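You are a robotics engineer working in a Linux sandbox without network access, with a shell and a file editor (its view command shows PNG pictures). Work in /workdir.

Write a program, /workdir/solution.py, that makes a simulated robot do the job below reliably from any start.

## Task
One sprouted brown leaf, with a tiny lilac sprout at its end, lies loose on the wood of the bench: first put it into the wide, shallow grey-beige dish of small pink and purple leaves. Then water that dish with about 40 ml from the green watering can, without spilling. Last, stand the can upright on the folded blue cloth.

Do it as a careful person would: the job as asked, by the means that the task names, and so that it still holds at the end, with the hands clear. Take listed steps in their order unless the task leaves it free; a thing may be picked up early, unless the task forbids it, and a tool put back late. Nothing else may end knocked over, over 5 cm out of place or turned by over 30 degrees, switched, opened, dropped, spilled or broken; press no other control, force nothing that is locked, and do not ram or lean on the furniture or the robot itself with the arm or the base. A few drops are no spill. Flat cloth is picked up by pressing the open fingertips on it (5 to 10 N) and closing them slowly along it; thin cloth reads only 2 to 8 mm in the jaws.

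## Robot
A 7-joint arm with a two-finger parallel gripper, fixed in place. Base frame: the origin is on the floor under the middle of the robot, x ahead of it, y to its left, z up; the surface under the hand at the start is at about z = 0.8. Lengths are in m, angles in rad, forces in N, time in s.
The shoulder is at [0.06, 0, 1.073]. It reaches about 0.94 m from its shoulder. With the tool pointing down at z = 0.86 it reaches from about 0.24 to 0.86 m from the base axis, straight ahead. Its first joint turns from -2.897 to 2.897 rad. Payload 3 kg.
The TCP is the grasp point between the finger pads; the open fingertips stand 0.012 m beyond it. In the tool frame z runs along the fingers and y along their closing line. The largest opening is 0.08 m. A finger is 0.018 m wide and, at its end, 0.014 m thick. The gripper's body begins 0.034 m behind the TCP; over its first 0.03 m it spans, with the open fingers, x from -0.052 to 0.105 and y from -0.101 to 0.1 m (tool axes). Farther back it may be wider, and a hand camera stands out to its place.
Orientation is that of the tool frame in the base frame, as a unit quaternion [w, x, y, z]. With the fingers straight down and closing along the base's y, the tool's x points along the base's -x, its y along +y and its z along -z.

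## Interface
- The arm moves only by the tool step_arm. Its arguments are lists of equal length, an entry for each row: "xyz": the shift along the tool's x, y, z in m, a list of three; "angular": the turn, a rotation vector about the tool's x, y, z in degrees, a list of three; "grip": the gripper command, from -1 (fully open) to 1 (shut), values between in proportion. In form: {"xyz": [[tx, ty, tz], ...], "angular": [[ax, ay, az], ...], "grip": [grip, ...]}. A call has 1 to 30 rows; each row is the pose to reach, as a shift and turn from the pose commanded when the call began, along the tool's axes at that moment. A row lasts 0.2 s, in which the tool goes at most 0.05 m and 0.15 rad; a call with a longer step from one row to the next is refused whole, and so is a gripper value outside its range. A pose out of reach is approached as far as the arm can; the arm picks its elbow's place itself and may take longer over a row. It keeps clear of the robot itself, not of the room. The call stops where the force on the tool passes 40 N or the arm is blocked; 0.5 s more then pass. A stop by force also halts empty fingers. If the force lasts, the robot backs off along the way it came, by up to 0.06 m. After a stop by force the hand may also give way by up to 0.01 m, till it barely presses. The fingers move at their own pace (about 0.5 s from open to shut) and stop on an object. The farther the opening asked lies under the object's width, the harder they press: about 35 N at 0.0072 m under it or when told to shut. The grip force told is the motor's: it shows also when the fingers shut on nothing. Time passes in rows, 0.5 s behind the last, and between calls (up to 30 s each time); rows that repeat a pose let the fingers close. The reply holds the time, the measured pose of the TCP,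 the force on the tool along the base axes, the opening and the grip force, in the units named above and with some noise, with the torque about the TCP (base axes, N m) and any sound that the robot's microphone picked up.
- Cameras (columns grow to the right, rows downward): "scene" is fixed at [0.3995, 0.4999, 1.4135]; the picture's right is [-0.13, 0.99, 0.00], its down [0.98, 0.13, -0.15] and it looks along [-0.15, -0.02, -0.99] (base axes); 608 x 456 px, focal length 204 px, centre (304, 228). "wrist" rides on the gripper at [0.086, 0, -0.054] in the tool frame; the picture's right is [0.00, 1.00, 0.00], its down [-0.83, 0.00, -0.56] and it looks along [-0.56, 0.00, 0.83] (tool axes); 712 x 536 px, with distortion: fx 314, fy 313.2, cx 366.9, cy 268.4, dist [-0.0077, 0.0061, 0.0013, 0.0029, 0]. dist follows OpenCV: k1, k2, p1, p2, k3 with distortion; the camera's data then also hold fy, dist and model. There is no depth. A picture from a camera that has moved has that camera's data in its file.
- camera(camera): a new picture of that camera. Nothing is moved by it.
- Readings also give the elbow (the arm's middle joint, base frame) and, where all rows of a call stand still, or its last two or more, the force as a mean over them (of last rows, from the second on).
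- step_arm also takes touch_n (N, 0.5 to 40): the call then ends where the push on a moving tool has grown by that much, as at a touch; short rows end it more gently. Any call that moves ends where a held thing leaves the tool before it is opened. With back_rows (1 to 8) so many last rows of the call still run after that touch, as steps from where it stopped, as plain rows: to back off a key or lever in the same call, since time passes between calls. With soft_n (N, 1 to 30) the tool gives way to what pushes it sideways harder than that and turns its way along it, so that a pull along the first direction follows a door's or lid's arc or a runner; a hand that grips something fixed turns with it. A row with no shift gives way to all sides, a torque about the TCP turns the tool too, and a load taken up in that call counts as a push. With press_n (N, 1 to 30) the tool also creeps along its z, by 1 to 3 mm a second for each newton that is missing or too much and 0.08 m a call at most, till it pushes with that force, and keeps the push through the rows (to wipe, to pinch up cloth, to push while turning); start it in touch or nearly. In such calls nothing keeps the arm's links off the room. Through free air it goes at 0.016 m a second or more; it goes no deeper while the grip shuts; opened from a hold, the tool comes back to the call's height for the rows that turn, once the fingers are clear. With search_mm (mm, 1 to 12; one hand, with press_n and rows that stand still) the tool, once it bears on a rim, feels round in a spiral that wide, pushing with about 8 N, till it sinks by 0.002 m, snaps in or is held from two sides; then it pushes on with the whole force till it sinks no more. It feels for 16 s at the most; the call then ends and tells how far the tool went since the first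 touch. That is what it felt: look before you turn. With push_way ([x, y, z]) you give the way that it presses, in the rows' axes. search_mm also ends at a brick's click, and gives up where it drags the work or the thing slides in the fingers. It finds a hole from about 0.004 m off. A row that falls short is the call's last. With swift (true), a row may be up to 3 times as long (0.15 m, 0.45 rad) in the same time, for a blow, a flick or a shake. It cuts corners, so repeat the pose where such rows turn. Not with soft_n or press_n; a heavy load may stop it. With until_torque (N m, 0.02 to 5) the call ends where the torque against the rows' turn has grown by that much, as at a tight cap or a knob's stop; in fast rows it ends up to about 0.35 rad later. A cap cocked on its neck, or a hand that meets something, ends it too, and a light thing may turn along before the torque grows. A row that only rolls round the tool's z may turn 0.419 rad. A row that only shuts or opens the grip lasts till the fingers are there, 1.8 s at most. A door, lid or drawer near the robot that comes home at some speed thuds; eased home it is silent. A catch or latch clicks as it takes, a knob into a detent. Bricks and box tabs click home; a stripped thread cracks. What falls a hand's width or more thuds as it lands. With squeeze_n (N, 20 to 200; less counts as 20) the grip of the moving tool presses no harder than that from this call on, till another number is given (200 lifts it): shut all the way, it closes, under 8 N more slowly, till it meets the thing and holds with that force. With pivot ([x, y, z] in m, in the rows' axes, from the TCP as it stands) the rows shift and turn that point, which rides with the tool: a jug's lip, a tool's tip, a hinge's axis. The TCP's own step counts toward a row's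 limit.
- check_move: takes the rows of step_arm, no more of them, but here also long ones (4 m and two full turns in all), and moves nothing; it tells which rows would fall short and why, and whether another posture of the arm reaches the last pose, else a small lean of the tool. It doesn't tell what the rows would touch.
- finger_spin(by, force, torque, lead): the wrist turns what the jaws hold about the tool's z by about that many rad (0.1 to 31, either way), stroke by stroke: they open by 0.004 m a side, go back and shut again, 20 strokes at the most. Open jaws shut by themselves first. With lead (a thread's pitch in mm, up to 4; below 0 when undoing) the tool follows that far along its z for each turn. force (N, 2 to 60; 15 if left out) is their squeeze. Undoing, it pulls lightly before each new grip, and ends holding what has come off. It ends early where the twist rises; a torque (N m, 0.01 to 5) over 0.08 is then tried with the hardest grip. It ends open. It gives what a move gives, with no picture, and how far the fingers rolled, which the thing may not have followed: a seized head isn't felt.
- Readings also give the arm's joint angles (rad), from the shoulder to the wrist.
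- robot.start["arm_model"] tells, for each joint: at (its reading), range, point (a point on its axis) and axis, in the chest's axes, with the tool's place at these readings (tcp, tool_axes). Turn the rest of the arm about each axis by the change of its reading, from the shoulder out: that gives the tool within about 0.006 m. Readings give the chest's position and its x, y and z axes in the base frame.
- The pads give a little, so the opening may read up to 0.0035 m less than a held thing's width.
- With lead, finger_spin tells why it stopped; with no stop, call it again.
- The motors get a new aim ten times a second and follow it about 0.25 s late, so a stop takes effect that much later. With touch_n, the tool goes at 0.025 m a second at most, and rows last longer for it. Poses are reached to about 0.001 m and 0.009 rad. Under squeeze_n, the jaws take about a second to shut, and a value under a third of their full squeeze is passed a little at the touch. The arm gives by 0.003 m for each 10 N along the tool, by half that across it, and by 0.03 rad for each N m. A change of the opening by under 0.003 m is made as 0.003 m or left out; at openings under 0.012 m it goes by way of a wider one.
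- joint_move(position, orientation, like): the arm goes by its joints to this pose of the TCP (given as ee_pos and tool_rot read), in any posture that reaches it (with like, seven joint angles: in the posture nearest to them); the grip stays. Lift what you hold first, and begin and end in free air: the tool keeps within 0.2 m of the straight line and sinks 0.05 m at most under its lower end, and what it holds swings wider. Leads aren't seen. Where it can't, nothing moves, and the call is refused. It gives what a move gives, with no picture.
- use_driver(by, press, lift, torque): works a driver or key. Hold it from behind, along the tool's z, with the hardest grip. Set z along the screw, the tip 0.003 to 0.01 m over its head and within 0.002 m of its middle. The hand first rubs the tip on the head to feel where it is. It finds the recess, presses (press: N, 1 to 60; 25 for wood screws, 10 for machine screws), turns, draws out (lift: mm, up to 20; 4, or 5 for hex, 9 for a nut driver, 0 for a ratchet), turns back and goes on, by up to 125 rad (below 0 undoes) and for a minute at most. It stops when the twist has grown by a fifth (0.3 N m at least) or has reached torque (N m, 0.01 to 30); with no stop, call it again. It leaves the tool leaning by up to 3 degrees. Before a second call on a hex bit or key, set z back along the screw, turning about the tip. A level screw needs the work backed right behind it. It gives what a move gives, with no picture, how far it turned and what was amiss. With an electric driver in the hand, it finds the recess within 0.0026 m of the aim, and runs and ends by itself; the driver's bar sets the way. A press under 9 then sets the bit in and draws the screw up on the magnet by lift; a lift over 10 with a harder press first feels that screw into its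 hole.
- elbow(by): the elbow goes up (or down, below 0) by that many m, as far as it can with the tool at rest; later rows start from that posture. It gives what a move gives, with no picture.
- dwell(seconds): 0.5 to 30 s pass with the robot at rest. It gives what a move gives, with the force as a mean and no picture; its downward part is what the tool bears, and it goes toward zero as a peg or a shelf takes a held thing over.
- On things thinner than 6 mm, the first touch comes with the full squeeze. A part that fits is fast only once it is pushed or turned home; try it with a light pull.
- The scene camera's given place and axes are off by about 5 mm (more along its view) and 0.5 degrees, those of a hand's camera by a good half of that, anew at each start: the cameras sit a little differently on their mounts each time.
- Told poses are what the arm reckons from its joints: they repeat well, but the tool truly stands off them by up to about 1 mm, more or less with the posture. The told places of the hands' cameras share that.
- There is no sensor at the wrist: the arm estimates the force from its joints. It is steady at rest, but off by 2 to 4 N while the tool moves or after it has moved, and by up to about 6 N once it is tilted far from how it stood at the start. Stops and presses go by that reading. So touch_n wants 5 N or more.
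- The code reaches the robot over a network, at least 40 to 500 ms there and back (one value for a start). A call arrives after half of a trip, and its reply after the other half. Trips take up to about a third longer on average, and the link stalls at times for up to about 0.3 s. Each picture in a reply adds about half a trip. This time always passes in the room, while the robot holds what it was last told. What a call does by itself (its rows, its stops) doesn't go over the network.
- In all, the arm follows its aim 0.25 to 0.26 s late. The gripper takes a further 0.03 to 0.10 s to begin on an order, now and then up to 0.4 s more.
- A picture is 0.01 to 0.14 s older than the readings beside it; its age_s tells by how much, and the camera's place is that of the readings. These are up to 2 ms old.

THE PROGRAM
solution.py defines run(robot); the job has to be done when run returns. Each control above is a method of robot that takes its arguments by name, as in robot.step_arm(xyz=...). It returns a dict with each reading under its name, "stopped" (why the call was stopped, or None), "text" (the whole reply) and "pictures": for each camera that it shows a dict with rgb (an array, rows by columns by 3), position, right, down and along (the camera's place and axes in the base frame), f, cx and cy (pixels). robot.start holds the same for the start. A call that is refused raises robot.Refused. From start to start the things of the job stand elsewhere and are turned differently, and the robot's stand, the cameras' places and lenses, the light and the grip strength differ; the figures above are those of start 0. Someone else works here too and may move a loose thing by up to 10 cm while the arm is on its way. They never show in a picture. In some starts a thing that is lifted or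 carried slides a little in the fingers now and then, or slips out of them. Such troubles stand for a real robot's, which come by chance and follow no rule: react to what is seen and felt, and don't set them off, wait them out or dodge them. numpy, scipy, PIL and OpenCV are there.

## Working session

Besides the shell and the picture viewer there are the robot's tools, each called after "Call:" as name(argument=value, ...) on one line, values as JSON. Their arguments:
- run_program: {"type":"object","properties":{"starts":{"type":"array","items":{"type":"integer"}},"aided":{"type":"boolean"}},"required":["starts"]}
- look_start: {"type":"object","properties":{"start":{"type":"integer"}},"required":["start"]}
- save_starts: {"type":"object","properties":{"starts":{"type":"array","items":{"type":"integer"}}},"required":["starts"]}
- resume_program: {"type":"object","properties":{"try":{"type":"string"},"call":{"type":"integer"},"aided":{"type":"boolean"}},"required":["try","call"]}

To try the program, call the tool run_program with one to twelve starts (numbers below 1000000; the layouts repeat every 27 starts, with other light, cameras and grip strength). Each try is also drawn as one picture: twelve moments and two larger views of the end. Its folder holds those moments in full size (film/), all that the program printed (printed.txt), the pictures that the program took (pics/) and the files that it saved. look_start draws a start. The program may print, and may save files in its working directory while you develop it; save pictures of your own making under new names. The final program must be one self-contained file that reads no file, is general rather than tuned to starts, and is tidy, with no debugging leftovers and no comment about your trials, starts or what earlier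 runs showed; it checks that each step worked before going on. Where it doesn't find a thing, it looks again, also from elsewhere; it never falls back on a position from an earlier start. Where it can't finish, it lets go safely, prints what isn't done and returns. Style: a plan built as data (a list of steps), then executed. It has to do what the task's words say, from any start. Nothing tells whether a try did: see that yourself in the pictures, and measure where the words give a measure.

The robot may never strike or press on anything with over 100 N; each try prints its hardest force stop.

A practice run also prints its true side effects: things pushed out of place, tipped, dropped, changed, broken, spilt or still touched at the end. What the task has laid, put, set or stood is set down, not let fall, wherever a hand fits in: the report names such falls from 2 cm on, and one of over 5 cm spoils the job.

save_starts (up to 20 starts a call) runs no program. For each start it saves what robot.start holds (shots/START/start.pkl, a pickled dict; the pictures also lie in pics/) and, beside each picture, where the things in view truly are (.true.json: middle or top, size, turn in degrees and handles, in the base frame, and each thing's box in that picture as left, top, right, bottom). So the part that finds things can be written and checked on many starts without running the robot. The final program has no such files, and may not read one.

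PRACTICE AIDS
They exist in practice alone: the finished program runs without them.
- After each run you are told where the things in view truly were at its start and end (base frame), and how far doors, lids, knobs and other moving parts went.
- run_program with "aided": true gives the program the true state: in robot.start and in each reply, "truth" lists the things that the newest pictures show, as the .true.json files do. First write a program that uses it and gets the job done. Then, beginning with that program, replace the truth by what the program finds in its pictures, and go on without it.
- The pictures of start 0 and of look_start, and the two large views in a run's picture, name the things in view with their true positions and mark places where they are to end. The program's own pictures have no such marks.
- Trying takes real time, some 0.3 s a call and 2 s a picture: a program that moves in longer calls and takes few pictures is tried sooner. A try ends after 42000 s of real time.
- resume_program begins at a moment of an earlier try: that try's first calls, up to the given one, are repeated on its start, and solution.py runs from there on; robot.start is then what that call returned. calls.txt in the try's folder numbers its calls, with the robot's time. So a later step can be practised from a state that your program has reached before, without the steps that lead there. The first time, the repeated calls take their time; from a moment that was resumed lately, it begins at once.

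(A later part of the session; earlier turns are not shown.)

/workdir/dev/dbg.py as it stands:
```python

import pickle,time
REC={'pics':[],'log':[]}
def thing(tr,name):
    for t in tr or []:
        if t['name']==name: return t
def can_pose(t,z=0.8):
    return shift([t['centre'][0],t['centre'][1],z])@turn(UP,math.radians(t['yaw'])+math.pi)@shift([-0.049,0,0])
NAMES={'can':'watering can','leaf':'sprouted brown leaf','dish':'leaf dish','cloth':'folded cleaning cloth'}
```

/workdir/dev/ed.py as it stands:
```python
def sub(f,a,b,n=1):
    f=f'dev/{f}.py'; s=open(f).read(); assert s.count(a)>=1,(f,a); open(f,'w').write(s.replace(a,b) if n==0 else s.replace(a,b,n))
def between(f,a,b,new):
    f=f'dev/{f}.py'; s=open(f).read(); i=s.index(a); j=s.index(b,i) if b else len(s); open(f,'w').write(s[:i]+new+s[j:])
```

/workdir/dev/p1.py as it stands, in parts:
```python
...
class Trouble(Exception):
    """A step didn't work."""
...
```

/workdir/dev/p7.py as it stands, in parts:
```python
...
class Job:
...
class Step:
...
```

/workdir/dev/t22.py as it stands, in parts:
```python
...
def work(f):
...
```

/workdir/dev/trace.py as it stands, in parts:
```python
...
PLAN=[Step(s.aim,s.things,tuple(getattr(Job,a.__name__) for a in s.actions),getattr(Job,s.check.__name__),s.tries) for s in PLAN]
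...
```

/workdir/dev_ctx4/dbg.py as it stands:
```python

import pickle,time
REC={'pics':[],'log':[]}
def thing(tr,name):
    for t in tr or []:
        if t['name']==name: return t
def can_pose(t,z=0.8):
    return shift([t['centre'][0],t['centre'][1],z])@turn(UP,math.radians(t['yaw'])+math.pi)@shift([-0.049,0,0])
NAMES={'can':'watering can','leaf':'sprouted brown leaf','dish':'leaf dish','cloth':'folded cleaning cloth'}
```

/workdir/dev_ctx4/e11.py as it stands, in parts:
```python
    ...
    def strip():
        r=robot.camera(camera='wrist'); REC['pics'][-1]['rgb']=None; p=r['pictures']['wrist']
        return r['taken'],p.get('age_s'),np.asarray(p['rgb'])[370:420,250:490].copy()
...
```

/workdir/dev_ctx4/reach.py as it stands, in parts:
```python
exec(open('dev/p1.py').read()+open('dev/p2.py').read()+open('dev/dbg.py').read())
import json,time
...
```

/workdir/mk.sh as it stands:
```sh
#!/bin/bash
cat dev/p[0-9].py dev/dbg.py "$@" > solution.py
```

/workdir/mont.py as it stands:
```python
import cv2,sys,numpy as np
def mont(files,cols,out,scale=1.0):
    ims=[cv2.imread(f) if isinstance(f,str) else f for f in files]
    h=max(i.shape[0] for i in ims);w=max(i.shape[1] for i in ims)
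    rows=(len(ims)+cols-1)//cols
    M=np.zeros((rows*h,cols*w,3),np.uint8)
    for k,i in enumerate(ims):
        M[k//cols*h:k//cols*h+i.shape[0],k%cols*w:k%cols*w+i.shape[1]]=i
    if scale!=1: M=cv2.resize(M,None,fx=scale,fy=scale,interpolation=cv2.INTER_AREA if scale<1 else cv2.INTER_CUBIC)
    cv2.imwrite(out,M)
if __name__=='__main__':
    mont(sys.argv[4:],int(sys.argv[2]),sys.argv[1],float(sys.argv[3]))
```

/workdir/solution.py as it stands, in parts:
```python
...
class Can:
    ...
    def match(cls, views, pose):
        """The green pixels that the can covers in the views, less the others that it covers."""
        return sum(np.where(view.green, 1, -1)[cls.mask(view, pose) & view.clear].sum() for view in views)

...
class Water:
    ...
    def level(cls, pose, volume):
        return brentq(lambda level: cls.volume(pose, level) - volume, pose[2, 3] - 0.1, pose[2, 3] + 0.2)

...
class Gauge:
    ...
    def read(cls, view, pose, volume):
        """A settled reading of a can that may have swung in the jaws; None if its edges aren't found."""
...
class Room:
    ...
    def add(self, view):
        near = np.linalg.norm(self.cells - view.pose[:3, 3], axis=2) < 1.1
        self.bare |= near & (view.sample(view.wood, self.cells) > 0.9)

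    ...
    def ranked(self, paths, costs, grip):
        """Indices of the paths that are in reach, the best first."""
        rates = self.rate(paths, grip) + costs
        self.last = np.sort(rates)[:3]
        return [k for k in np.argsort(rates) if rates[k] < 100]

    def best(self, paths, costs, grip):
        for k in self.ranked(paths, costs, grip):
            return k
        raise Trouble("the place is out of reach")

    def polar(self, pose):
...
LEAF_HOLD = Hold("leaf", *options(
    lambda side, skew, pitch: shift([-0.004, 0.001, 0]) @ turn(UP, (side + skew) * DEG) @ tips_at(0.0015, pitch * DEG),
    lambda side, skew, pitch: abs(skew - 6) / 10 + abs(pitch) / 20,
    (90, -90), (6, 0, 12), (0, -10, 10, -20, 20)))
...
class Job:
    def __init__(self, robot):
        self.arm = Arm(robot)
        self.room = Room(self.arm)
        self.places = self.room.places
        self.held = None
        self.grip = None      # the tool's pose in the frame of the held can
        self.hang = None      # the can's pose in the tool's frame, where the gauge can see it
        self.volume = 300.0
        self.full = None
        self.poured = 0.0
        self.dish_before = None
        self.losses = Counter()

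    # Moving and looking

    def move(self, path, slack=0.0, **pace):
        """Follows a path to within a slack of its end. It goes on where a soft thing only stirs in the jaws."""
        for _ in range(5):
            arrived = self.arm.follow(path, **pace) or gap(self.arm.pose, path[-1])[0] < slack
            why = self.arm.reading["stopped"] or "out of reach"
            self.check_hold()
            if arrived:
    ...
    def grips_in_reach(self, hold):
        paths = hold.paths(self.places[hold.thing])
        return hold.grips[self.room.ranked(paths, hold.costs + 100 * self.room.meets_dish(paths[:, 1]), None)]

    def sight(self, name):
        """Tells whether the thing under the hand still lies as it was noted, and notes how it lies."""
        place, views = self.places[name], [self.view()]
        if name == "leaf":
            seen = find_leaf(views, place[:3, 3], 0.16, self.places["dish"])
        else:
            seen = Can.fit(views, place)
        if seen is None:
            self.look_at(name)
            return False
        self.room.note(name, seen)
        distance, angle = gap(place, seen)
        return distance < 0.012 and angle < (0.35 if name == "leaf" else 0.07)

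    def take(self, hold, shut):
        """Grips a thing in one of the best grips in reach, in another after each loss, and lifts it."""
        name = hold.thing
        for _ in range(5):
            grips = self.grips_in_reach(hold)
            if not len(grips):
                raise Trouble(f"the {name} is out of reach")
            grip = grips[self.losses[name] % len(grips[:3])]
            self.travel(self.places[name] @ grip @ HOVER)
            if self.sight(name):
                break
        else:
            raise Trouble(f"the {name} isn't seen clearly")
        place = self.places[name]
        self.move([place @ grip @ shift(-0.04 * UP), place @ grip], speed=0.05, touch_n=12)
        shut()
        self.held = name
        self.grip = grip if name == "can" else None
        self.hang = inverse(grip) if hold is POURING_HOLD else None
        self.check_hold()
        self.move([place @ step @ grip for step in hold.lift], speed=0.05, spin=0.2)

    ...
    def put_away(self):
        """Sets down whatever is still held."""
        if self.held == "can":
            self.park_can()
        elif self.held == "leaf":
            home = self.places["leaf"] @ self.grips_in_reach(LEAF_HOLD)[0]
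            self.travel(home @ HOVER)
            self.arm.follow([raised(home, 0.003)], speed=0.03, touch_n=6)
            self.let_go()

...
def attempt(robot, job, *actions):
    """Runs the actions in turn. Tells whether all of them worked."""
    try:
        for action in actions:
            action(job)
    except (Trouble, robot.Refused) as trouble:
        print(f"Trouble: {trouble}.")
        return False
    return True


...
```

```bash
cd /workdir && cat > dev/x_fault.py <<'EOF'

# fault injection (dev only): a step that never works
def never(job):
    raise Trouble("forced")
_run2=run
def run(robot):
    global PLAN
    if robot.start['ee_pos'][1]>0.3: PLAN=[Step(PLAN[0].aim,PLAN[0].things,PLAN[0].actions[:3]+(Job.bring_leaf_to_dish,never),PLAN[0].check,2)]+PLAN[1:]
    else: PLAN=[Step(PLAN[1].aim,PLAN[1].things,PLAN[1].actions[:3]+(never,),PLAN[1].check,2)]+PLAN[2:]
    _run2(robot)
EOF
./mk.sh dev/trace.py dev/x_fault.py; python - <<'EOF'
import pickle
print([(s,round(pickle.load(open(f'/workdir/shots/{s}/start.pkl','rb'))['ee_pos'][1],2)) for s in (1,2,5,6,8,10,14,16,22,24)])
EOF
```

```text
[(1, 0.5), (2, 0.48), (5, 0.32), (6, 0.34), (8, 0.5), (10, 0.42), (14, 0.4), (16, 0.37), (22, 0.54), (24, -0.09)]
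```

Call:
run_program(starts=[16,24], aided=true)

```text
start 16: the program ran to its end; ended at 38 s after 19 calls; force stops 0; side effects: dish leaf was dropped, not set down; sprouted brown leaf was let fall 6 cm into its place; picture: runs/035_start16/film.png
truly, at the start (base frame, m): sprouted brown leaf middle [0.26, 0.539, 0.809], turned -109.0 degrees; leaf dish middle [0.244, 0.825, 0.819], turned 0.0 degrees; watering can middle [0.581, 0.558, 0.894], turned 141.0 degrees; folded cleaning cloth middle [0.109, 0.339, 0.81], turned -144.0 degrees; callused leaf middle [-0.011, 0.567, 0.809], turned 0.0 degrees; callused leaf middle [-0.003, 0.596, 0.81], turned 0.0 degrees; callused leaf middle [-0.061, 0.566, 0.809], turned 0.0 degrees; wide clay saucer middle [-0.04, 0.595, 0.811], turned 0.0 degrees; callused leaf middle [-0.016, 0.624, 0.808], turned 0.0 degrees
truly, at the end (base frame, m): sprouted brown leaf middle [0.283, 0.57, 0.809], turned -103.0 degrees; leaf dish middle [0.244, 0.825, 0.819], turned 0.0 degrees; watering can middle [0.581, 0.558, 0.894], turned 141.0 degrees; folded cleaning cloth middle [0.109, 0.339, 0.81], turned -144.0 degrees; sprouted shrivelled leaf middle [0.227, 0.758, 0.823], turned 0.0 degrees; sprouted pink leaf middle [0.196, 0.754, 0.824], turned 0.0 degrees; bare shrivelled leaf middle [0.313, 0.765, 0.82], turned 3.0 degrees; sprouted purple leaf middle [0.268, 0.776, 0.823], turned 0.0 degrees; sprouted purple leaf middle [0.297, 0.802, 0.823], turned 0.0 degrees; sprouted pink leaf middle [0.214, 0.798, 0.824], turned 0.0 degrees; bare green leaf middle [0.177, 0.794, 0.821], turned 0.0 degrees; sprouted pink leaf middle [0.258, 0.816, 0.824], turned 0.0 degrees; callused leaf middle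 [-0.003, 0.596, 0.81], turned 0.0 degrees; sprouted pink leaf middle [0.322, 0.816, 0.823], turned 0.0 degrees; callused leaf middle [-0.011, 0.567, 0.809], turned 0.0 degrees; bare green leaf middle [0.171, 0.819, 0.821], turned 0.0 degrees
Trouble: forced.
Trouble: the leaf isn't in the dish.
Trouble: forced.
Trouble: the leaf isn't in the dish.
Trouble: the leaf isn't in the fingers.
Not done: put the leaf into the dish; water the dish; stand the can on the cloth.

start 24: the program ran to its end; ended at 162 s after 80 calls; force stops 0; side effects: none; picture: runs/035_start24/film.png
truly, at the start (base frame, m): sprouted brown leaf middle [0.503, -0.305, 0.809], turned -78.0 degrees; leaf dish middle [0.775, -0.294, 0.819], turned -90.0 degrees; watering can middle [0.554, -0.722, 0.894], turned -109.0 degrees; folded cleaning cloth middle [0.266, -0.267, 0.81], turned 155.0 degrees; callused leaf middle [0.517, -0.039, 0.809], turned -90.0 degrees; callused leaf middle [0.546, -0.047, 0.81], turned -90.0 degrees; callused leaf middle [0.516, 0.011, 0.809], turned -90.0 degrees; wide clay saucer middle [0.545, -0.01, 0.811], turned -90.0 degrees; callused leaf middle [0.574, -0.034, 0.808], turned -90.0 degrees; callused leaf middle [0.546, 0.03, 0.81], turned -90.0 degrees; sprouted long green leaf middle [0.722, -0.024, 0.874], turned -90.0 degrees; sprouted yellowed leaf middle [0.718, -0.001, 0.874], turned -90.0 degrees; bare long green leaf middle [0.709, 0.02, 0.873], turned -90.0 degrees; bare long green leaf middle [0.735, -0.048, 0.873], turned -90.0 degrees; sprouted long green leaf middle [0.718, 0.038, 0.875], turned -90.0 degrees; sprouted shrivelled leaf middle [0.726, 0.058, 0.873], turned -89.0 degrees
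truly, at the end (base frame, m): sprouted brown leaf middle [0.503, -0.305, 0.809], turned -78.0 degrees; leaf dish middle [0.775, -0.294, 0.819], turned -90.0 degrees; watering can middle [0.449, -0.51, 0.894], turned 124.0 degrees; folded cleaning cloth middle [0.266, -0.267, 0.81], turned 155.0 degrees; bare shrivelled leaf middle [0.715, -0.364, 0.82], turned -88.0 degrees; bare green leaf middle [0.688, -0.315, 0.821], turned -90.0 degrees; jade cutting middle [0.746, -0.65, 0.897], turned -90.0 degrees; clay pot with the jade middle [0.746, -0.65, 0.847], turned -90.0 degrees; sprouted purple leaf middle [0.726, -0.318, 0.823], turned -90.0 degrees; sprouted purple leaf middle [0.751, -0.347, 0.823], turned -90.0 degrees; sprouted pink leaf middle [0.765, -0.373, 0.823], turned -90.0 degrees; sprouted shrivelled leaf middle [0.708, -0.277, 0.823], turned -90.0 degrees; sprouted pink leaf middle [0.789, -0.399, 0.824], turned -94.0 degrees; sprouted pink leaf middle [0.704, -0.246, 0.824], turned -90.0 degrees; sprouted pink leaf middle [0.765, -0.309, 0.824], turned -90.0 degrees; sprouted pink leaf middle [0.811, -0.385, 0.823], turned -90.0 degrees
Trouble: forced.
Trouble: the dish hasn't got its water.
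Trouble: the can isn't in the fingers.
Trouble: the dish hasn't got its water.
Not done: water the dish; stand the can on the cloth.
```

```bash
cd /workdir && grep -vE "ranked|^ *[0-9.]+ +> " runs/035_start16/log.txt | tr -s ' ' | cut -c1-150 | tail -16; echo; grep -B9 -A3 "isn't in the fingers" runs/035_start24/log.txt | tr -s ' ' | cut -c1-150
```

```text
 18.0 holding True 0.0519 1.8
 20.2 holding True 0.0517 2.2
 24.0 holding True 0.0517 1.4
 24.0 travel [ 78. 85. 8. 78. -0. -14.] route 1 cost 0.40 len 0.36 q [ 1.44 1.16 -0.18 0.8 0.2 0.95 -0.07]
 24.0 holding True 0.0517 1.4
 24.0 !! check_leaf the leaf isn't in the dish
 27.0 holding True 0.0517 1.7
 27.0 travel [78. 75. 26. 78. 0. -6.] route 0 cost 0.21 len 0.21 q [ 1.54 0.6 -0.26 1.28 0.15 1.17 -0.07]
 27.0 find dish (0.238 0.824 0.800 h0) err [-6. -1.] 0 [0.85 0.706 0.46 0.188]
 30.2 holding True 0.0515 0.7
 30.2 travel [ 78. 84. 8. 78. 0. -14.] route 0 cost 0.21 len 0.21 q [ 1.46 1.14 -0.2 0.83 0.22 0.94 -0.07]
 30.2 holding True 0.0515 0.7
 30.2 !! check_leaf the leaf isn't in the dish
 33.5 send False {} z 0.8886 aim 0.8885 w 0.0509 0.1 F [0.9, 1.1, 0.7] stopped in row 14: the held thing left the tool; the commanded pose is now the 
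 37.8 holding False 0.0509 0.0
 37.8 !! travel the leaf isn't in the fingers

 148.3 send True {'touch_n': 12} z 0.9749 aim 0.9751 w 0.08 0.1 F [-0.2, -1.6, 0.8] 
 150.7 send True {'squeeze_n': 200} z 0.9748 aim 0.9749 w 0.0161 27.1 F [-0.4, -0.5, 0.9] 
 154.1 > let_hang
 155.3 gauge tilt 21.4 V 321.0 pitch 15.3 off [-0. -0. -5.] Fz None
 156.5 tip 0.00 
 156.5 > bring_can_to_dish
 156.5 > look_at dish
 156.5 ranked 20 of 48 38 [0.07 0.09 0.13]
 158.1 send False {} z 1.0416 aim 1.0730 w 0.0 19.7 F [0.1, -1.6, 0.0] stopped in row 5: the held thing left the tool; the commanded pose is now the m
 158.1 !! travel the can isn't in the fingers
 158.1 > recover
 158.1 > let_go
 162.2 > check_water
```

```bash
cd /workdir && python - <<'EOF'
exec(open('dev/ed.py').read())
sub('p6','''        for k in self.ranked(paths, costs, grip):
            return k
        raise Trouble("the place is out of reach")
''','''        ranked = self.ranked(paths, costs, grip)
        if not ranked:
            raise Trouble("the place is out of reach")
        return ranked[0]
''')
sub('p7','''            grips = self.grips_in_reach(hold)
            if not len(grips):
                raise Trouble(f"the {name} is out of reach")
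            grip = grips[self.losses[name] % len(grips[:3])]
''','''            grip = self.grip_for(hold)
''')
sub('p7','''    def sight(self, name):''','''    def grip_for(self, hold):
        """One of the three best grips in reach: after each loss, the next."""
        grips = self.grips_in_reach(hold)[:3]
        if not len(grips):
            raise Trouble(f"the {hold.thing} is out of reach")
        return grips[self.losses[hold.thing] % len(grips)]

    def sight(self, name):''')
sub('p7','''"""Grips a thing in one of the best grips in reach, in another after each loss, and lifts it."""''','''"""Sights a thing from just above, grips it and lifts it."""''')
sub('p7','self.grips_in_reach(LEAF_HOLD)[0]','self.grip_for(LEAF_HOLD)')
sub('p7','''    except (Trouble, robot.Refused) as trouble:''','''    except (Trouble, robot.Refused, ValueError) as trouble:    # the last: a fit that breaks down''')
between('p7','''        self.held = None
        self.grip = None ''','    # Moving and looking','''        self.held = None           # the name of the thing in the jaws
        self.grip = None           # the tool's pose in the frame of the held can
        self.hang = None           # the can's pose in the tool's frame, where the gauge can see it
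        self.volume = 300.0        # millilitres in the can: a guess till the gauge has read it
        self.full = None           # millilitres in the can before the pouring
        self.poured = 0.0
        self.dish_before = None    # a view of the dish without the leaf
        self.losses = Counter()    # how often each thing has left the jaws

''')
s=open('dev/p1.py').read()
open('dev/p1.py','w').write('''"""Puts the sprouted leaf into the dish, waters the dish with 40 ml and stands the can on the cloth.

Everything is found with the wrist camera, by colour and shape, and seen again just before it is handled.
The can is held so that this camera looks into it: the dose is read from the water's level.
PLAN, at the end, lists the steps. Each is checked, and tried again if it didn't work.
Poses are 4 x 4 matrices, in the base frame unless said otherwise.
"""
'''+s)
EOF
cat > fin.py <<'EOF'
import glob,re,ast
parts=[]
for f in sorted(glob.glob('dev/p[0-9].py')):
    parts.append(''.join(l for l in open(f) if not re.match(r'\s*(self|find_dish)\.last = ',l)).strip('\n'))
src='\n\n\n'.join(parts)+'\n'
open('solution.py','w').write(src); open('final.py','w').write(src)
tree=ast.parse(src)
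names=set()
for n in ast.walk(tree):
    if isinstance(n,(ast.FunctionDef,ast.ClassDef)): names.add(n.name)
    if isinstance(n,(ast.Import,ast.ImportFrom)): names|={a.asname or a.name for a in n.names}
    if isinstance(n,ast.Name) and isinstance(n.ctx,ast.Store): names.add(n.id)
    if isinstance(n,ast.Attribute) and isinstance(n.ctx,ast.Store): names.add(n.attr)
print(len(src.split('\n')),'lines; used once:',[n for n in names if len(re.findall(r'\b'+n+r'\b',src))<2],'long:',[i+1 for i,l in enumerate(src.split('\n')) if len(l)>120],'dev:',re.findall(r'\.last\b|truth|open\(|pickle',src))
EOF
python fin.py; grep -n "#" solution.py | grep -v -- "-----" | cut -c1-150; mkdir -p dev_ctx6 && cp dev/p?.py dev_ctx6/
```

```text
1452 lines; used once: [] long: [] dev: []
142:        self.low[3] = 0.5    # the elbow is straight here
143:        self.low[5] = 0.1    # and here the wrist
479:    while scores.max() > 0.5:    # seen end on, the can looks much the same either way round
717:    TALL = BENCH + 0.2    # taken as the height of everything that isn't seen to be bare wood
858:DROOP = 22 * DEG    # the can's own tilt when it hangs by the pouring grip, well short of pouring
860:SIGHT_LINE = shift([0.086, 0, -0.054]) @ axes([-0.44, 0, 0.9], -X_AXIS)    # from the camera, clear of the fingers
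861:SURVEY = [(0.386, 0.416, 0, (80, 45, 10, -25, -60)),    # the hand's distance, height, inward lean and bearings
894:    grips: np.ndarray    # of the tool
896:    lift: tuple = (shift(0.04 * UP),)    # of the thing on its way up
903:# The leaf is taken from sprout to tip: that way it neither rolls nor cracks.
909:# For pouring the can is held behind its middle, and so it is rocked up over its toe.
927:        self.held = None           # the name of the thing in the jaws
928:        self.grip = None           # the tool's pose in the frame of the held can
929:        self.hang = None           # the can's pose in the tool's frame, where the gauge can see it
930:        self.volume = 300.0        # millilitres in the can: a guess till the gauge has read it
931:        self.full = None           # millilitres in the can before the pouring
933:        self.dish_before = None    # a view of the dish without the leaf
934:        self.losses = Counter()    # how often each thing has left the jaws
936:    # Moving and looking
1039:    # Taking and letting go
1128:    # The leaf
1208:    # The can
1428:    except (Trouble, robot.Refused, ValueError) as trouble:    # the last: a fit that breaks down
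```

Call:
run_program(starts=[2700,5402,8104,10806,13508,16210,18912,21614,24316,27018,29720,32424])

```text
start 2700: the program ran to its end; ended at 267 s after 154 calls; force stops 0; side effects: none; picture: runs/036_start2700/film.png
truly, at the start (base frame, m): sprouted brown leaf middle [0.327, 0.531, 0.809], turned -132.0 degrees; leaf dish middle [0.294, 0.825, 0.819], turned 0.0 degrees; watering can middle [0.625, 0.67, 0.894], turned -3.0 degrees; folded cleaning cloth middle [0.159, 0.361, 0.81], turned -155.0 degrees
truly, at the end (base frame, m): sprouted brown leaf middle [0.278, 0.784, 0.836], turned -162.0 degrees; leaf dish middle [0.294, 0.825, 0.819], turned 0.0 degrees; watering can middle [0.2, 0.362, 0.914], turned 170.0 degrees; folded cleaning cloth middle [0.159, 0.361, 0.81], turned -155.0 degrees
Trouble: the can is out of reach.
Trouble: the dish hasn't got its water.
Trouble: the can isn't in the fingers.
Trouble: the dish hasn't got its water.
Poured 40 ml.
Done.

start 5402: the program ran to its end; ended at 230 s after 155 calls; force stops 0; side effects: none; picture: runs/036_start5402/film.png
truly, at the start (base frame, m): sprouted brown leaf middle [0.307, 0.548, 0.809], turned 21.0 degrees; leaf dish middle [0.294, 0.825, 0.819], turned 0.0 degrees; watering can middle [0.537, 0.535, 0.894], turned 15.0 degrees; folded cleaning cloth middle [0.571, 0.309, 0.81], turned -2.0 degrees
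truly, at the end (base frame, m): sprouted brown leaf middle [0.271, 0.844, 0.824], turned 164.0 degrees; leaf dish middle [0.294, 0.825, 0.819], turned 0.0 degrees; watering can middle [0.6, 0.337, 0.914], turned -150.0 degrees; folded cleaning cloth middle [0.571, 0.309, 0.81], turned -2.0 degrees
Poured 40 ml.
Done.

start 8104: the program ran to its end; ended at 215 s after 135 calls; force stops 0; side effects: none; picture: runs/036_start8104/film.png
truly, at the start (base frame, m): sprouted brown leaf middle [0.279, 0.514, 0.809], turned -139.0 degrees; leaf dish middle [0.244, 0.825, 0.819], turned 0.0 degrees; watering can middle [0.566, 0.546, 0.894], turned -78.0 degrees; folded cleaning cloth middle [0.335, 0.36, 0.81], turned -2.0 degrees
truly, at the end (base frame, m): sprouted brown leaf middle [0.233, 0.799, 0.836], turned -167.0 degrees; leaf dish middle [0.244, 0.825, 0.819], turned 0.0 degrees; watering can middle [0.372, 0.377, 0.914], turned -160.0 degrees; folded cleaning cloth middle [0.335, 0.36, 0.81], turned -2.0 degrees
Poured 37 ml.
Done.

start 10806: the program ran to its end; ended at 157 s after 116 calls; force stops 0; side effects: none; picture: runs/036_start10806/film.png
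truly, at the start (base frame, m): sprouted brown leaf middle [0.242, 0.544, 0.809], turned 75.0 degrees; leaf dish middle [0.244, 0.825, 0.819], turned 0.0 degrees; watering can middle [0.606, 0.521, 0.894], turned -63.0 degrees; folded cleaning cloth middle [0.233, 0.342, 0.81], turned -33.0 degrees; callused leaf middle [-0.011, 0.567, 0.809], turned 0.0 degrees; callused leaf middle [-0.003, 0.596, 0.81], turned 0.0 degrees; bare green leaf middle [0.265, 0.738, 0.821], turned 0.0 degrees; callused leaf middle [-0.016, 0.624, 0.808], turned 0.0 degrees; callused leaf middle [-0.061, 0.566, 0.809], turned 0.0 degrees; wide clay saucer middle [-0.04, 0.595, 0.811], turned 0.0 degrees; sprouted pink leaf middle [0.196, 0.754, 0.824], turned 0.0 degrees; sprouted shrivelled leaf middle [0.227, 0.758, 0.823], turned 0.0 degrees
truly, at the end (base frame, m): sprouted brown leaf middle [0.231, 0.823, 0.83], turned 30.0 degrees; leaf dish middle [0.244, 0.825, 0.819], turned 0.0 degrees; watering can middle [0.274, 0.332, 0.914], turned 160.0 degrees; folded cleaning cloth middle [0.233, 0.342, 0.81], turned -33.0 degrees
Poured 42 ml.
Done.

start 13508: the program ran to its end; ended at 202 s after 142 calls; force stops 0; side effects: none; picture: runs/036_start13508/film.png
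truly, at the start (base frame, m): sprouted brown leaf middle [0.279, 0.567, 0.809], turned -101.0 degrees; leaf dish middle [0.244, 0.875, 0.819], turned 0.0 degrees; watering can middle [0.714, 0.521, 0.894], turned 131.0 degrees; folded cleaning cloth middle [0.443, 0.474, 0.81], turned 85.0 degrees; wide clay saucer middle [-0.04, 0.645, 0.811], turned 0.0 degrees; callused leaf middle [-0.016, 0.674, 0.808], turned 0.0 degrees; bare green leaf middle [0.265, 0.788, 0.821], turned 0.0 degrees; sprouted pink leaf middle [0.196, 0.804, 0.824], turned 0.0 degrees; sprouted shrivelled leaf middle [0.227, 0.808, 0.823], turned 0.0 degrees
truly, at the end (base frame, m): sprouted brown leaf middle [0.235, 0.847, 0.834], turned -158.0 degrees; leaf dish middle [0.244, 0.875, 0.819], turned 0.0 degrees; watering can middle [0.469, 0.502, 0.914], turned -140.0 degrees; folded cleaning cloth middle [0.443, 0.474, 0.81], turned 85.0 degrees
Poured 40 ml.
Done.

start 16210: the program ran to its end; ended at 168 s after 134 calls; force stops 0; side effects: none; picture: runs/036_start16210/film.png
truly, at the start (base frame, m): sprouted brown leaf middle [0.308, 0.515, 0.809], turned -24.0 degrees; leaf dish middle [0.244, 0.825, 0.819], turned 0.0 degrees; watering can middle [0.508, 0.528, 0.894], turned -21.0 degrees; folded cleaning cloth middle [0.193, 0.317, 0.81], turned 114.0 degrees; callused leaf middle [-0.011, 0.567, 0.809], turned 0.0 degrees; callused leaf middle [-0.061, 0.566, 0.809], turned 0.0 degrees; callused leaf middle [-0.003, 0.596, 0.81], turned 0.0 degrees; wide clay saucer middle [-0.04, 0.595, 0.811], turned 0.0 degrees; callused leaf middle [-0.08, 0.596, 0.81], turned 0.0 degrees; callused leaf middle [-0.016, 0.624, 0.808], turned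 0.0 degrees; bare long green leaf middle [-0.07, 0.759, 0.873], turned 0.0 degrees; leaf brush middle [-0.26, 0.57, 0.805], turned 20.0 degrees; sprouted yellowed leaf middle [-0.049, 0.768, 0.874], turned 0.0 degrees; sprouted long green leaf middle [-0.026, 0.772, 0.874], turned 0.0 degrees; sprouted long green leaf middle [-0.088, 0.768, 0.875], turned 0.0 degrees; sprouted shrivelled leaf middle [-0.108, 0.776, 0.873], turned 1.0 degrees
truly, at the end (base frame, m): sprouted brown leaf middle [0.235, 0.823, 0.832], turned 20.0 degrees; leaf dish middle [0.244, 0.825, 0.819], turned 0.0 degrees; watering can middle [0.224, 0.302, 0.914], turned 150.0 degrees; folded cleaning cloth middle [0.193, 0.317, 0.81], turned 114.0 degrees
Poured 39 ml.
Done.

start 18912: the program ran to its end; ended at 306 s after 227 calls; force stops 0; side effects: none; picture: runs/036_start18912/film.png
truly, at the start (base frame, m): sprouted brown leaf middle [0.34, 0.529, 0.809], turned 90.0 degrees; leaf dish middle [0.294, 0.825, 0.819], turned 0.0 degrees; watering can middle [0.611, 0.509, 0.894], turned 24.0 degrees; folded cleaning cloth middle [0.214, 0.345, 0.81], turned -19.0 degrees
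truly, at the end (base frame, m): sprouted brown leaf middle [0.275, 0.779, 0.834], turned -175.0 degrees; leaf dish middle [0.294, 0.825, 0.819], turned 0.0 degrees; watering can middle [0.255, 0.347, 0.914], turned 169.0 degrees; folded cleaning cloth middle [0.214, 0.345, 0.81], turned -19.0 degrees
Trouble: the can doesn't tip with the hand.
Trouble: the dish hasn't got its water.
Poured 38 ml.
Done.

start 21614: the program ran to its end; ended at 231 s after 166 calls; force stops 0; side effects: none; picture: runs/036_start21614/film.png
truly, at the start (base frame, m): sprouted brown leaf middle [0.292, 0.53, 0.809], turned 145.0 degrees; leaf dish middle [0.294, 0.825, 0.819], turned 0.0 degrees; watering can middle [0.625, 0.609, 0.894], turned 159.0 degrees; folded cleaning cloth middle [0.553, 0.34, 0.81], turned 66.0 degrees; callused leaf middle [-0.011, 0.566, 0.809], turned 0.0 degrees; callused leaf middle [0.039, 0.567, 0.809], turned 0.0 degrees; callused leaf middle [-0.03, 0.596, 0.81], turned 0.0 degrees; wide clay saucer middle [0.01, 0.595, 0.811], turned 0.0 degrees; callused leaf middle [0.047, 0.596, 0.81], turned 0.0 degrees; callused leaf middle [0.034, 0.624, 0.808], turned 0.0 degrees; leaf brush middle [-0.21, 0.57, 0.805], turned 20.0 degrees; bare long green leaf middle [-0.02, 0.759, 0.873], turned 0.0 degrees; sprouted yellowed leaf middle [0.001, 0.768, 0.874], turned 0.0 degrees; sprouted long green leaf middle [-0.038, 0.768, 0.875], turned 0.0 degrees; sprouted long green leaf middle [0.024, 0.772, 0.874], turned 0.0 degrees; sprouted shrivelled leaf middle [-0.058, 0.776, 0.873], turned 1.0 degrees
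truly, at the end (base frame, m): sprouted brown leaf middle [0.285, 0.826, 0.832], turned 32.0 degrees; leaf dish middle [0.294, 0.825, 0.819], turned 0.0 degrees; watering can middle [0.582, 0.369, 0.914], turned -150.0 degrees; folded cleaning cloth middle [0.553, 0.34, 0.81], turned 66.0 degrees
Trouble: the leaf isn't in the fingers.
Trouble: the leaf isn't in the dish.
Poured 37 ml.
Done.

start 24316: the program ran to its end; ended at 735 s after 377 calls; force stops 0; side effects: watering can tipped; spilled 226 ml or g; watering can was dropped, not set down; something was spilt; picture: runs/036_start24316/film.png
truly, at the start (base frame, m): sprouted brown leaf middle [0.26, 0.539, 0.809], turned -109.0 degrees; leaf dish middle [0.244, 0.825, 0.819], turned 0.0 degrees; watering can middle [0.581, 0.558, 0.894], turned 141.0 degrees; folded cleaning cloth middle [0.109, 0.339, 0.81], turned -144.0 degrees
truly, at the end (base frame, m): sprouted brown leaf middle [0.234, 0.828, 0.828], turned 56.0 degrees; leaf dish middle [0.244, 0.825, 0.819], turned 0.0 degrees; folded cleaning cloth middle [0.106, 0.342, 0.81], turned -141.0 degrees
Poured 41 ml.
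Trouble: the can isn't in the fingers.
Trouble: the can doesn't stand in the middle of the cloth.
Trouble: the can isn't in the fingers.
Trouble: the can doesn't stand in the middle of the cloth.
Trouble: the can isn't seen clearly.
Trouble: the can doesn't stand in the middle of the cloth.
Trouble: the can isn't seen clearly.
Trouble: the can doesn't stand in the middle of the cloth.
Trouble: the can isn't in the fingers.
Trouble: the can isn't where it was.
Trouble: no can is to be seen.
Trouble: the can isn't on the cloth.
Trouble: no can is to be seen.
Trouble: the can isn't on the cloth.
Trouble: no can is to be seen.
Trouble: the can isn't on the cloth.
Not done: stand the can on the cloth.

start 27018: the program ran to its end; ended at 314 s after 189 calls; force stops 0; side effects: none; picture: runs/036_start27018/film.png
truly, at the start (base frame, m): sprouted brown leaf middle [0.311, 0.505, 0.809], turned 110.0 degrees; leaf dish middle [0.294, 0.825, 0.819], turned 0.0 degrees; watering can middle [0.571, 0.53, 0.894], turned -64.0 degrees; folded cleaning cloth middle [0.327, 0.324, 0.81], turned 145.0 degrees; callused leaf middle [-0.011, 0.566, 0.809], turned 0.0 degrees; callused leaf middle [0.039, 0.567, 0.809], turned 0.0 degrees; callused leaf middle [-0.03, 0.596, 0.81], turned 0.0 degrees; wide clay saucer middle [0.01, 0.595, 0.811], turned 0.0 degrees; callused leaf middle [0.047, 0.596, 0.81], turned 0.0 degrees; callused leaf middle [0.034, 0.624, 0.808], turned 0.0 degrees; leaf brush middle [-0.21, 0.57, 0.805], turned 20.0 degrees; bare long green leaf middle [-0.02, 0.759, 0.873], turned 0.0 degrees; sprouted yellowed leaf middle [0.001, 0.768, 0.874], turned 0.0 degrees; sprouted long green leaf middle [-0.038, 0.768, 0.875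], turned 0.0 degrees; sprouted long green leaf middle [0.024, 0.772, 0.874], turned 0.0 degrees; sprouted shrivelled leaf middle [-0.058, 0.776, 0.873], turned 1.0 degrees
truly, at the end (base frame, m): sprouted brown leaf middle [0.275, 0.786, 0.836], turned -163.0 degrees; leaf dish middle [0.294, 0.825, 0.819], turned 0.0 degrees; watering can middle [0.375, 0.321, 0.914], turned 170.0 degrees; folded cleaning cloth middle [0.327, 0.324, 0.81], turned 145.0 degrees
Trouble: the dish hasn't got its water.
Poured 39 ml.
Done.

start 29720: the program ran to its end; ended at 190 s after 123 calls; force stops 0; side effects: none; picture: runs/036_start29720/film.png
truly, at the start (base frame, m): sprouted brown leaf middle [0.48, 0.194, 0.809], turned 28.0 degrees; leaf dish middle [0.775, 0.206, 0.819], turned -90.0 degrees; watering can middle [0.562, -0.219, 0.894], turned 85.0 degrees; folded cleaning cloth middle [0.314, 0.287, 0.81], turned 149.0 degrees; callused leaf middle [0.517, 0.461, 0.809], turned -90.0 degrees; callused leaf middle [0.516, 0.511, 0.809], turned -90.0 degrees; callused leaf middle [0.546, 0.453, 0.81], turned -90.0 degrees
truly, at the end (base frame, m): sprouted brown leaf middle [0.782, 0.212, 0.83], turned -23.0 degrees; leaf dish middle [0.775, 0.206, 0.819], turned -90.0 degrees; watering can middle [0.356, 0.264, 0.914], turned 150.0 degrees; folded cleaning cloth middle [0.314, 0.287, 0.81], turned 149.0 degrees
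Poured 38 ml.
Done.

start 32424: the program ran to its end; ended at 202 s after 137 calls; force stops 0; side effects: none; picture: runs/036_start32424/film.png
truly, at the start (base frame, m): sprouted brown leaf middle [0.503, -0.305, 0.809], turned -78.0 degrees; leaf dish middle [0.775, -0.294, 0.819], turned -90.0 degrees; watering can middle [0.555, -0.722, 0.894], turned -109.0 degrees; folded cleaning cloth middle [0.266, -0.267, 0.81], turned 155.0 degrees
truly, at the end (base frame, m): sprouted brown leaf middle [0.776, -0.285, 0.833], turned -67.0 degrees; leaf dish middle [0.775, -0.294, 0.819], turned -90.0 degrees; watering can middle [0.241, -0.295, 0.914], turned 50.0 degrees; folded cleaning cloth middle [0.266, -0.267, 0.81], turned 155.0 degrees
Poured 38 ml.
Done.
```

```bash
cd /workdir; cd runs/036_start24316; ls film | tr '\n' ' '; grep camera calls.txt | awk '$2>120{printf "%s:%s ",$1,$2}' | cut -c1-900; python - <<'EOF'
import cv2,sys
im=cv2.imread('film.png'); cv2.imwrite('/workdir/v/a.png',im[:600])
EOF
```

```text
00_0s.png 01_26s.png 02_67s.png 03_95s.png 04_120s.png 05_167s.png 06_218s.png 07_311s.png 08_388s.png 09_487s.png 10_678s.png 11_735s.png 72:120.2 74:121.9 77:124.8 79:126.5 81:128.3 84:131.1 86:132.9 88:134.8 90:136.6 92:138.4 94:140.2 97:143.1 99:144.9 101:146.8 104:149.7 106:151.5 108:153.2 111:156.2 113:157.9 115:159.7 118:162.9 120:164.9 122:167.0 124:169.0 125:169.6 128:176.7 129:177.2 135:192.3 137:194.4 139:198.8 142:207.4 144:212.1 147:218.5 149:223.1 151:225.3 157:244.2 159:248.6 162:257.9 164:262.5 166:267.0 168:271.7 170:276.2 174:288.7 176:295.1 178:299.6 180:304.1 182:310.6 185:319.7 188:328.8 190:331.9 192:338.3 194:342.9 196:347.4 200:354.4 202:356.7 204:359.8 206:362.9 208:366.0 210:372.5 212:375.7 214:382.0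 216:388.5 218:391.7 220:398.0 222:402.6 224:407.2 226:413.9 230:424.1 232:428.6 235:437.3 237:441.9 239:446.5 241:451.1 243:455.6 245:459.3 251:475.6 253:478.4 255:482.7 257:487.5 259:490.7 262:495.9 264:499.5 266:503.0 270:513.4 272:516.8 274:520.3 276:523.8 278:527.3 281:536.2 284:541.0 286:546.5 288
```

View /workdir/v/a.png

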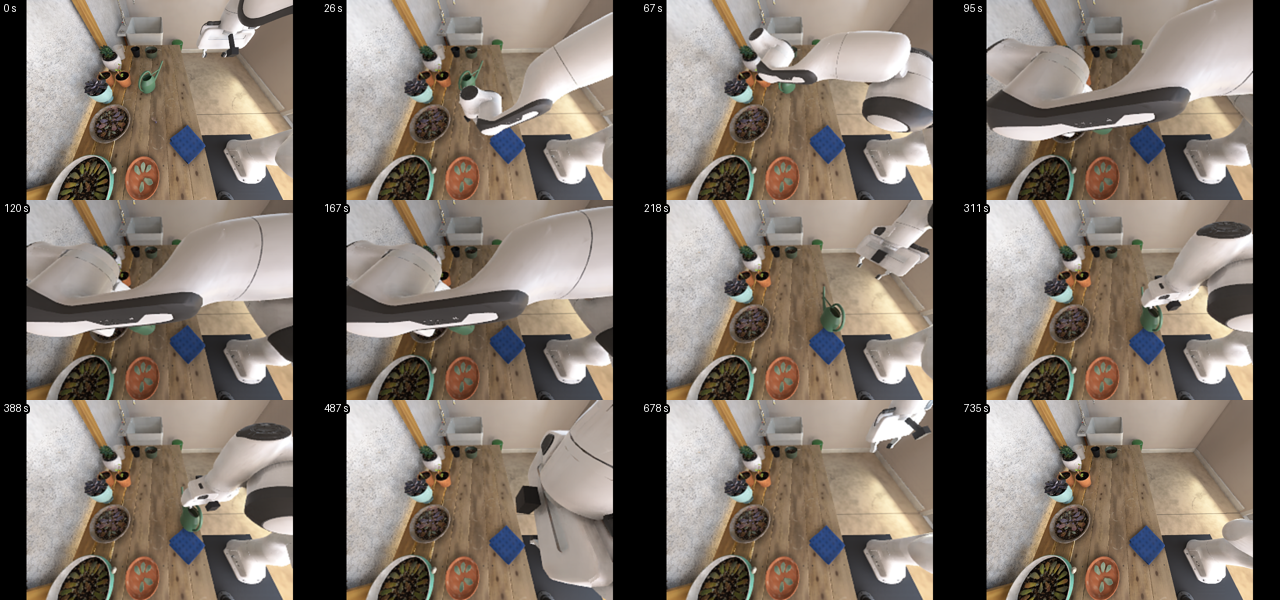

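```bash
cd /workdir && sed -n '128,158p;226,231p' runs/036_start24316/calls.txt | awk '{printf "%s:%s:%s ",$1,$2,substr($4,1,4)}'; python - <<'EOF'
import cv2,sys,glob
sys.path.insert(0,'.')
from mont import mont
ims=[]
for n in (129,135,137,142,151,157,162,226,230):
    im=cv2.imread(f'runs/036_start24316/pics/{n:03d}_wrist.png'); cv2.putText(im,str(n),(5,30),0,1,(0,255,255),2); ims.append(im)
mont(ims,3,'v/a.png',0.55)
EOF
```

```text
128:176.7:came 129:177.2:came 130:180.2:step 131:182.1:step 132:184.5:step 133:190.5:step 134:192.1:elbo 135:192.3:came 136:194.2:step 137:194.4:came 138:198.6:step 139:198.8:came 140:205.7:step 141:207.2:elbo 142:207.4:came 143:211.9:step 144:212.1:came 145:216.4:step 146:218.3:elbo 147:218.5:came 148:222.9:step 149:223.1:came 150:225.1:step 151:225.3:came 152:229.6:step 153:233.7:step 154:235.6:step 155:238.0:step 156:244.0:step 157:244.2:came 158:248.4:step 226:413.9:came 227:415.6:step 228:418.1:step 229:423.9:step 230:424.1:came 231:428.4:step [ WARN:0@0.007] global loadsave.cpp:275 findDecoder imread_('runs/036_start24316/pics/129_wrist.png'): can't open/read file: check file path/integrity
[ WARN:0@0.007] global loadsave.cpp:275 findDecoder imread_('runs/036_start24316/pics/135_wrist.png'): can't open/read file: check file path/integrity
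[ WARN:0@0.007] global loadsave.cpp:275 findDecoder imread_('runs/036_start24316/pics/137_wrist.png'): can't open/read file: check file path/integrity
[ WARN:0@0.007] global loadsave.cpp:275 findDecoder imread_('runs/036_start24316/pics/142_wrist.png'): can't open/read file: check file path/integrity
[ WARN:0@0.007] global loadsave.cpp:275 findDecoder imread_('runs/036_start24316/pics/151_wrist.png'): can't open/read file: check file path/integrity
[ WARN:0@0.007] global loadsave.cpp:275 findDecoder imread_('runs/036_start24316/pics/157_wrist.png'): can't open/read file: check file path/integrity
[ WARN:0@0.007] global loadsave.cpp:275 findDecoder imread_('runs/036_start24316/pics/162_wrist.png'): can't open/read file: check file path/integrity
[ WARN:0@0.007] global loadsave.cpp:275 findDecoder imread_('runs/036_start24316/pics/226_wrist.png'): can't open/read file: check file path/integrity
[ WARN:0@0.007] global loadsave.cpp:275 findDecoder imread_('runs/036_start24316/pics/230_wrist.png'): can't open/read file: check file path/integrity
Traceback (most recent call last):
  File "<stdin>", line 7, in <module>
  File "/workdir/mont.py", line 4, in mont
    h=max(i.shape[0] for i in ims);w=max(i.shape[1] for i in ims)
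  File "/workdir/mont.py", line 4, in <genexpr>
    h=max(i.shape[0] for i in ims);w=max(i.shape[1] for i in ims)
          ^^^^^^^
AttributeError: 'NoneType' object has no attribute 'shape'
```

View /workdir/v/a.png

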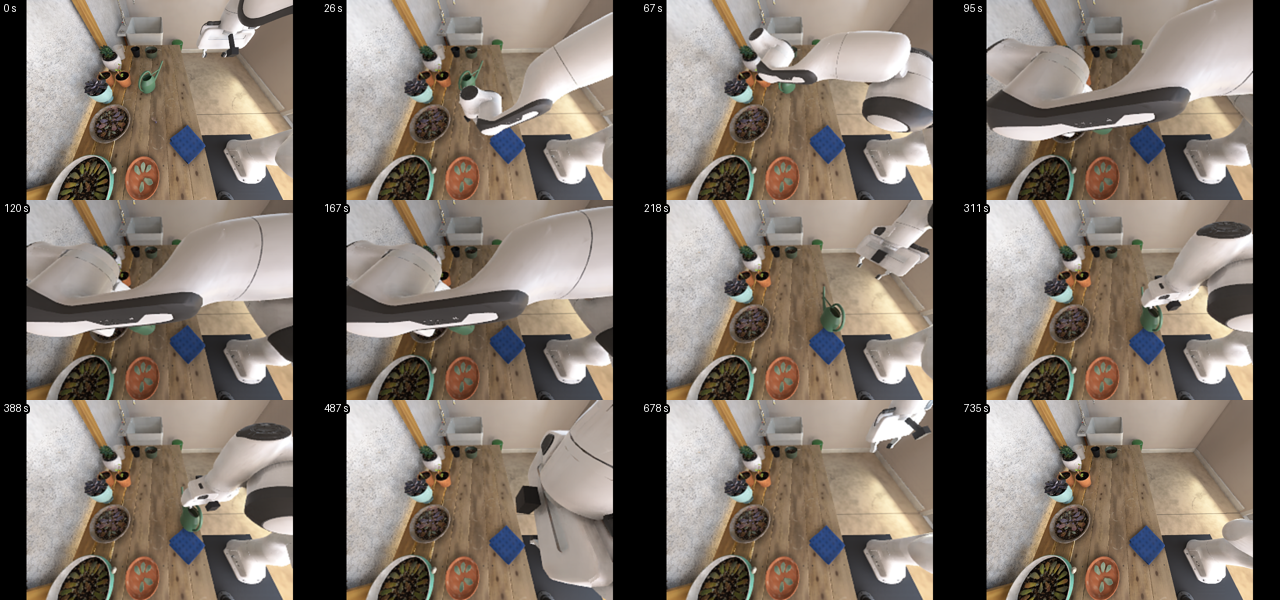

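```bash
cd /workdir && ls runs/036_start24316/pics | grep png | cut -c1-3 | tr '\n' ' '; cat runs/036_start24316/pics/$(ls runs/036_start24316/pics | grep json | tail -1) | head -c 500
```

```text
000 000 002 005 007 010 020 029 032 035 041 045 046 049 052 056 060 063 066 068 070 073 074 076 079 082 084 087 090 092 095 098 100 103 105 108 110 112 114 118 120 122 126 128 130 133 136 138 141 143 146 148 149 153 154 161 163 165 169 171 175 177 179 186 189 192 195 197 199 201 206 209 211 213 215 219 223 225 227 229 232 236 238 240 242 245 247 249 251 254 256 258 260 262 265 269 271 275 277 279 281 283 286 292 294 296 299 301 304 306 308 313 315 317 319 321 324 328 330 332 334 337 343 345 347 349 351 355 357 360 362 364 368 371 373 375 378 381 386 388 390 392 394 399 401 403 405 407 411 414 417 419 421 424 {"position": [0.1552, -0.4535, 1.2042], "right": [0.9787, 0.2053, -0.0009], "down": [0.1701, -0.808, 0.5641], "along": [0.115, -0.5522, -0.8257], "f": 314.0, "cx": 366.9, "cy": 268.4, "fy": 313.2, "dist": [-0.0077, 0.0061, 0.0013, 0.0029, 0], "model": "radial", "age_s": 0.034}
```

```bash
cd /workdir && cat > dev/pics.py <<'EOF'
"""python dev/pics.py RUN_startS cols scale call... : wrist pictures of a final-build run"""
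import cv2,sys,glob
sys.path.insert(0,'.')
from mont import mont
d='runs/'+sys.argv[1]
calls=[int(l.split()[0]) for l in open(d+'/calls.txt') if 'camera' in l]; files=sorted(glob.glob(d+'/pics/*_wrist.png'))[1:]
print(len(calls),len(files)); ims=[]
for n in map(int,sys.argv[4:]):
    im=cv2.imread(files[calls.index(n)]); cv2.putText(im,str(n),(5,30),0,1,(0,255,255),2); ims.append(im)
mont(ims,int(sys.argv[2]),'v/a.png',float(sys.argv[3]))
EOF
python dev/pics.py 036_start24316 3 0.55 129 135 137 142 151 157 162 226 230
```

```text
152 152
```

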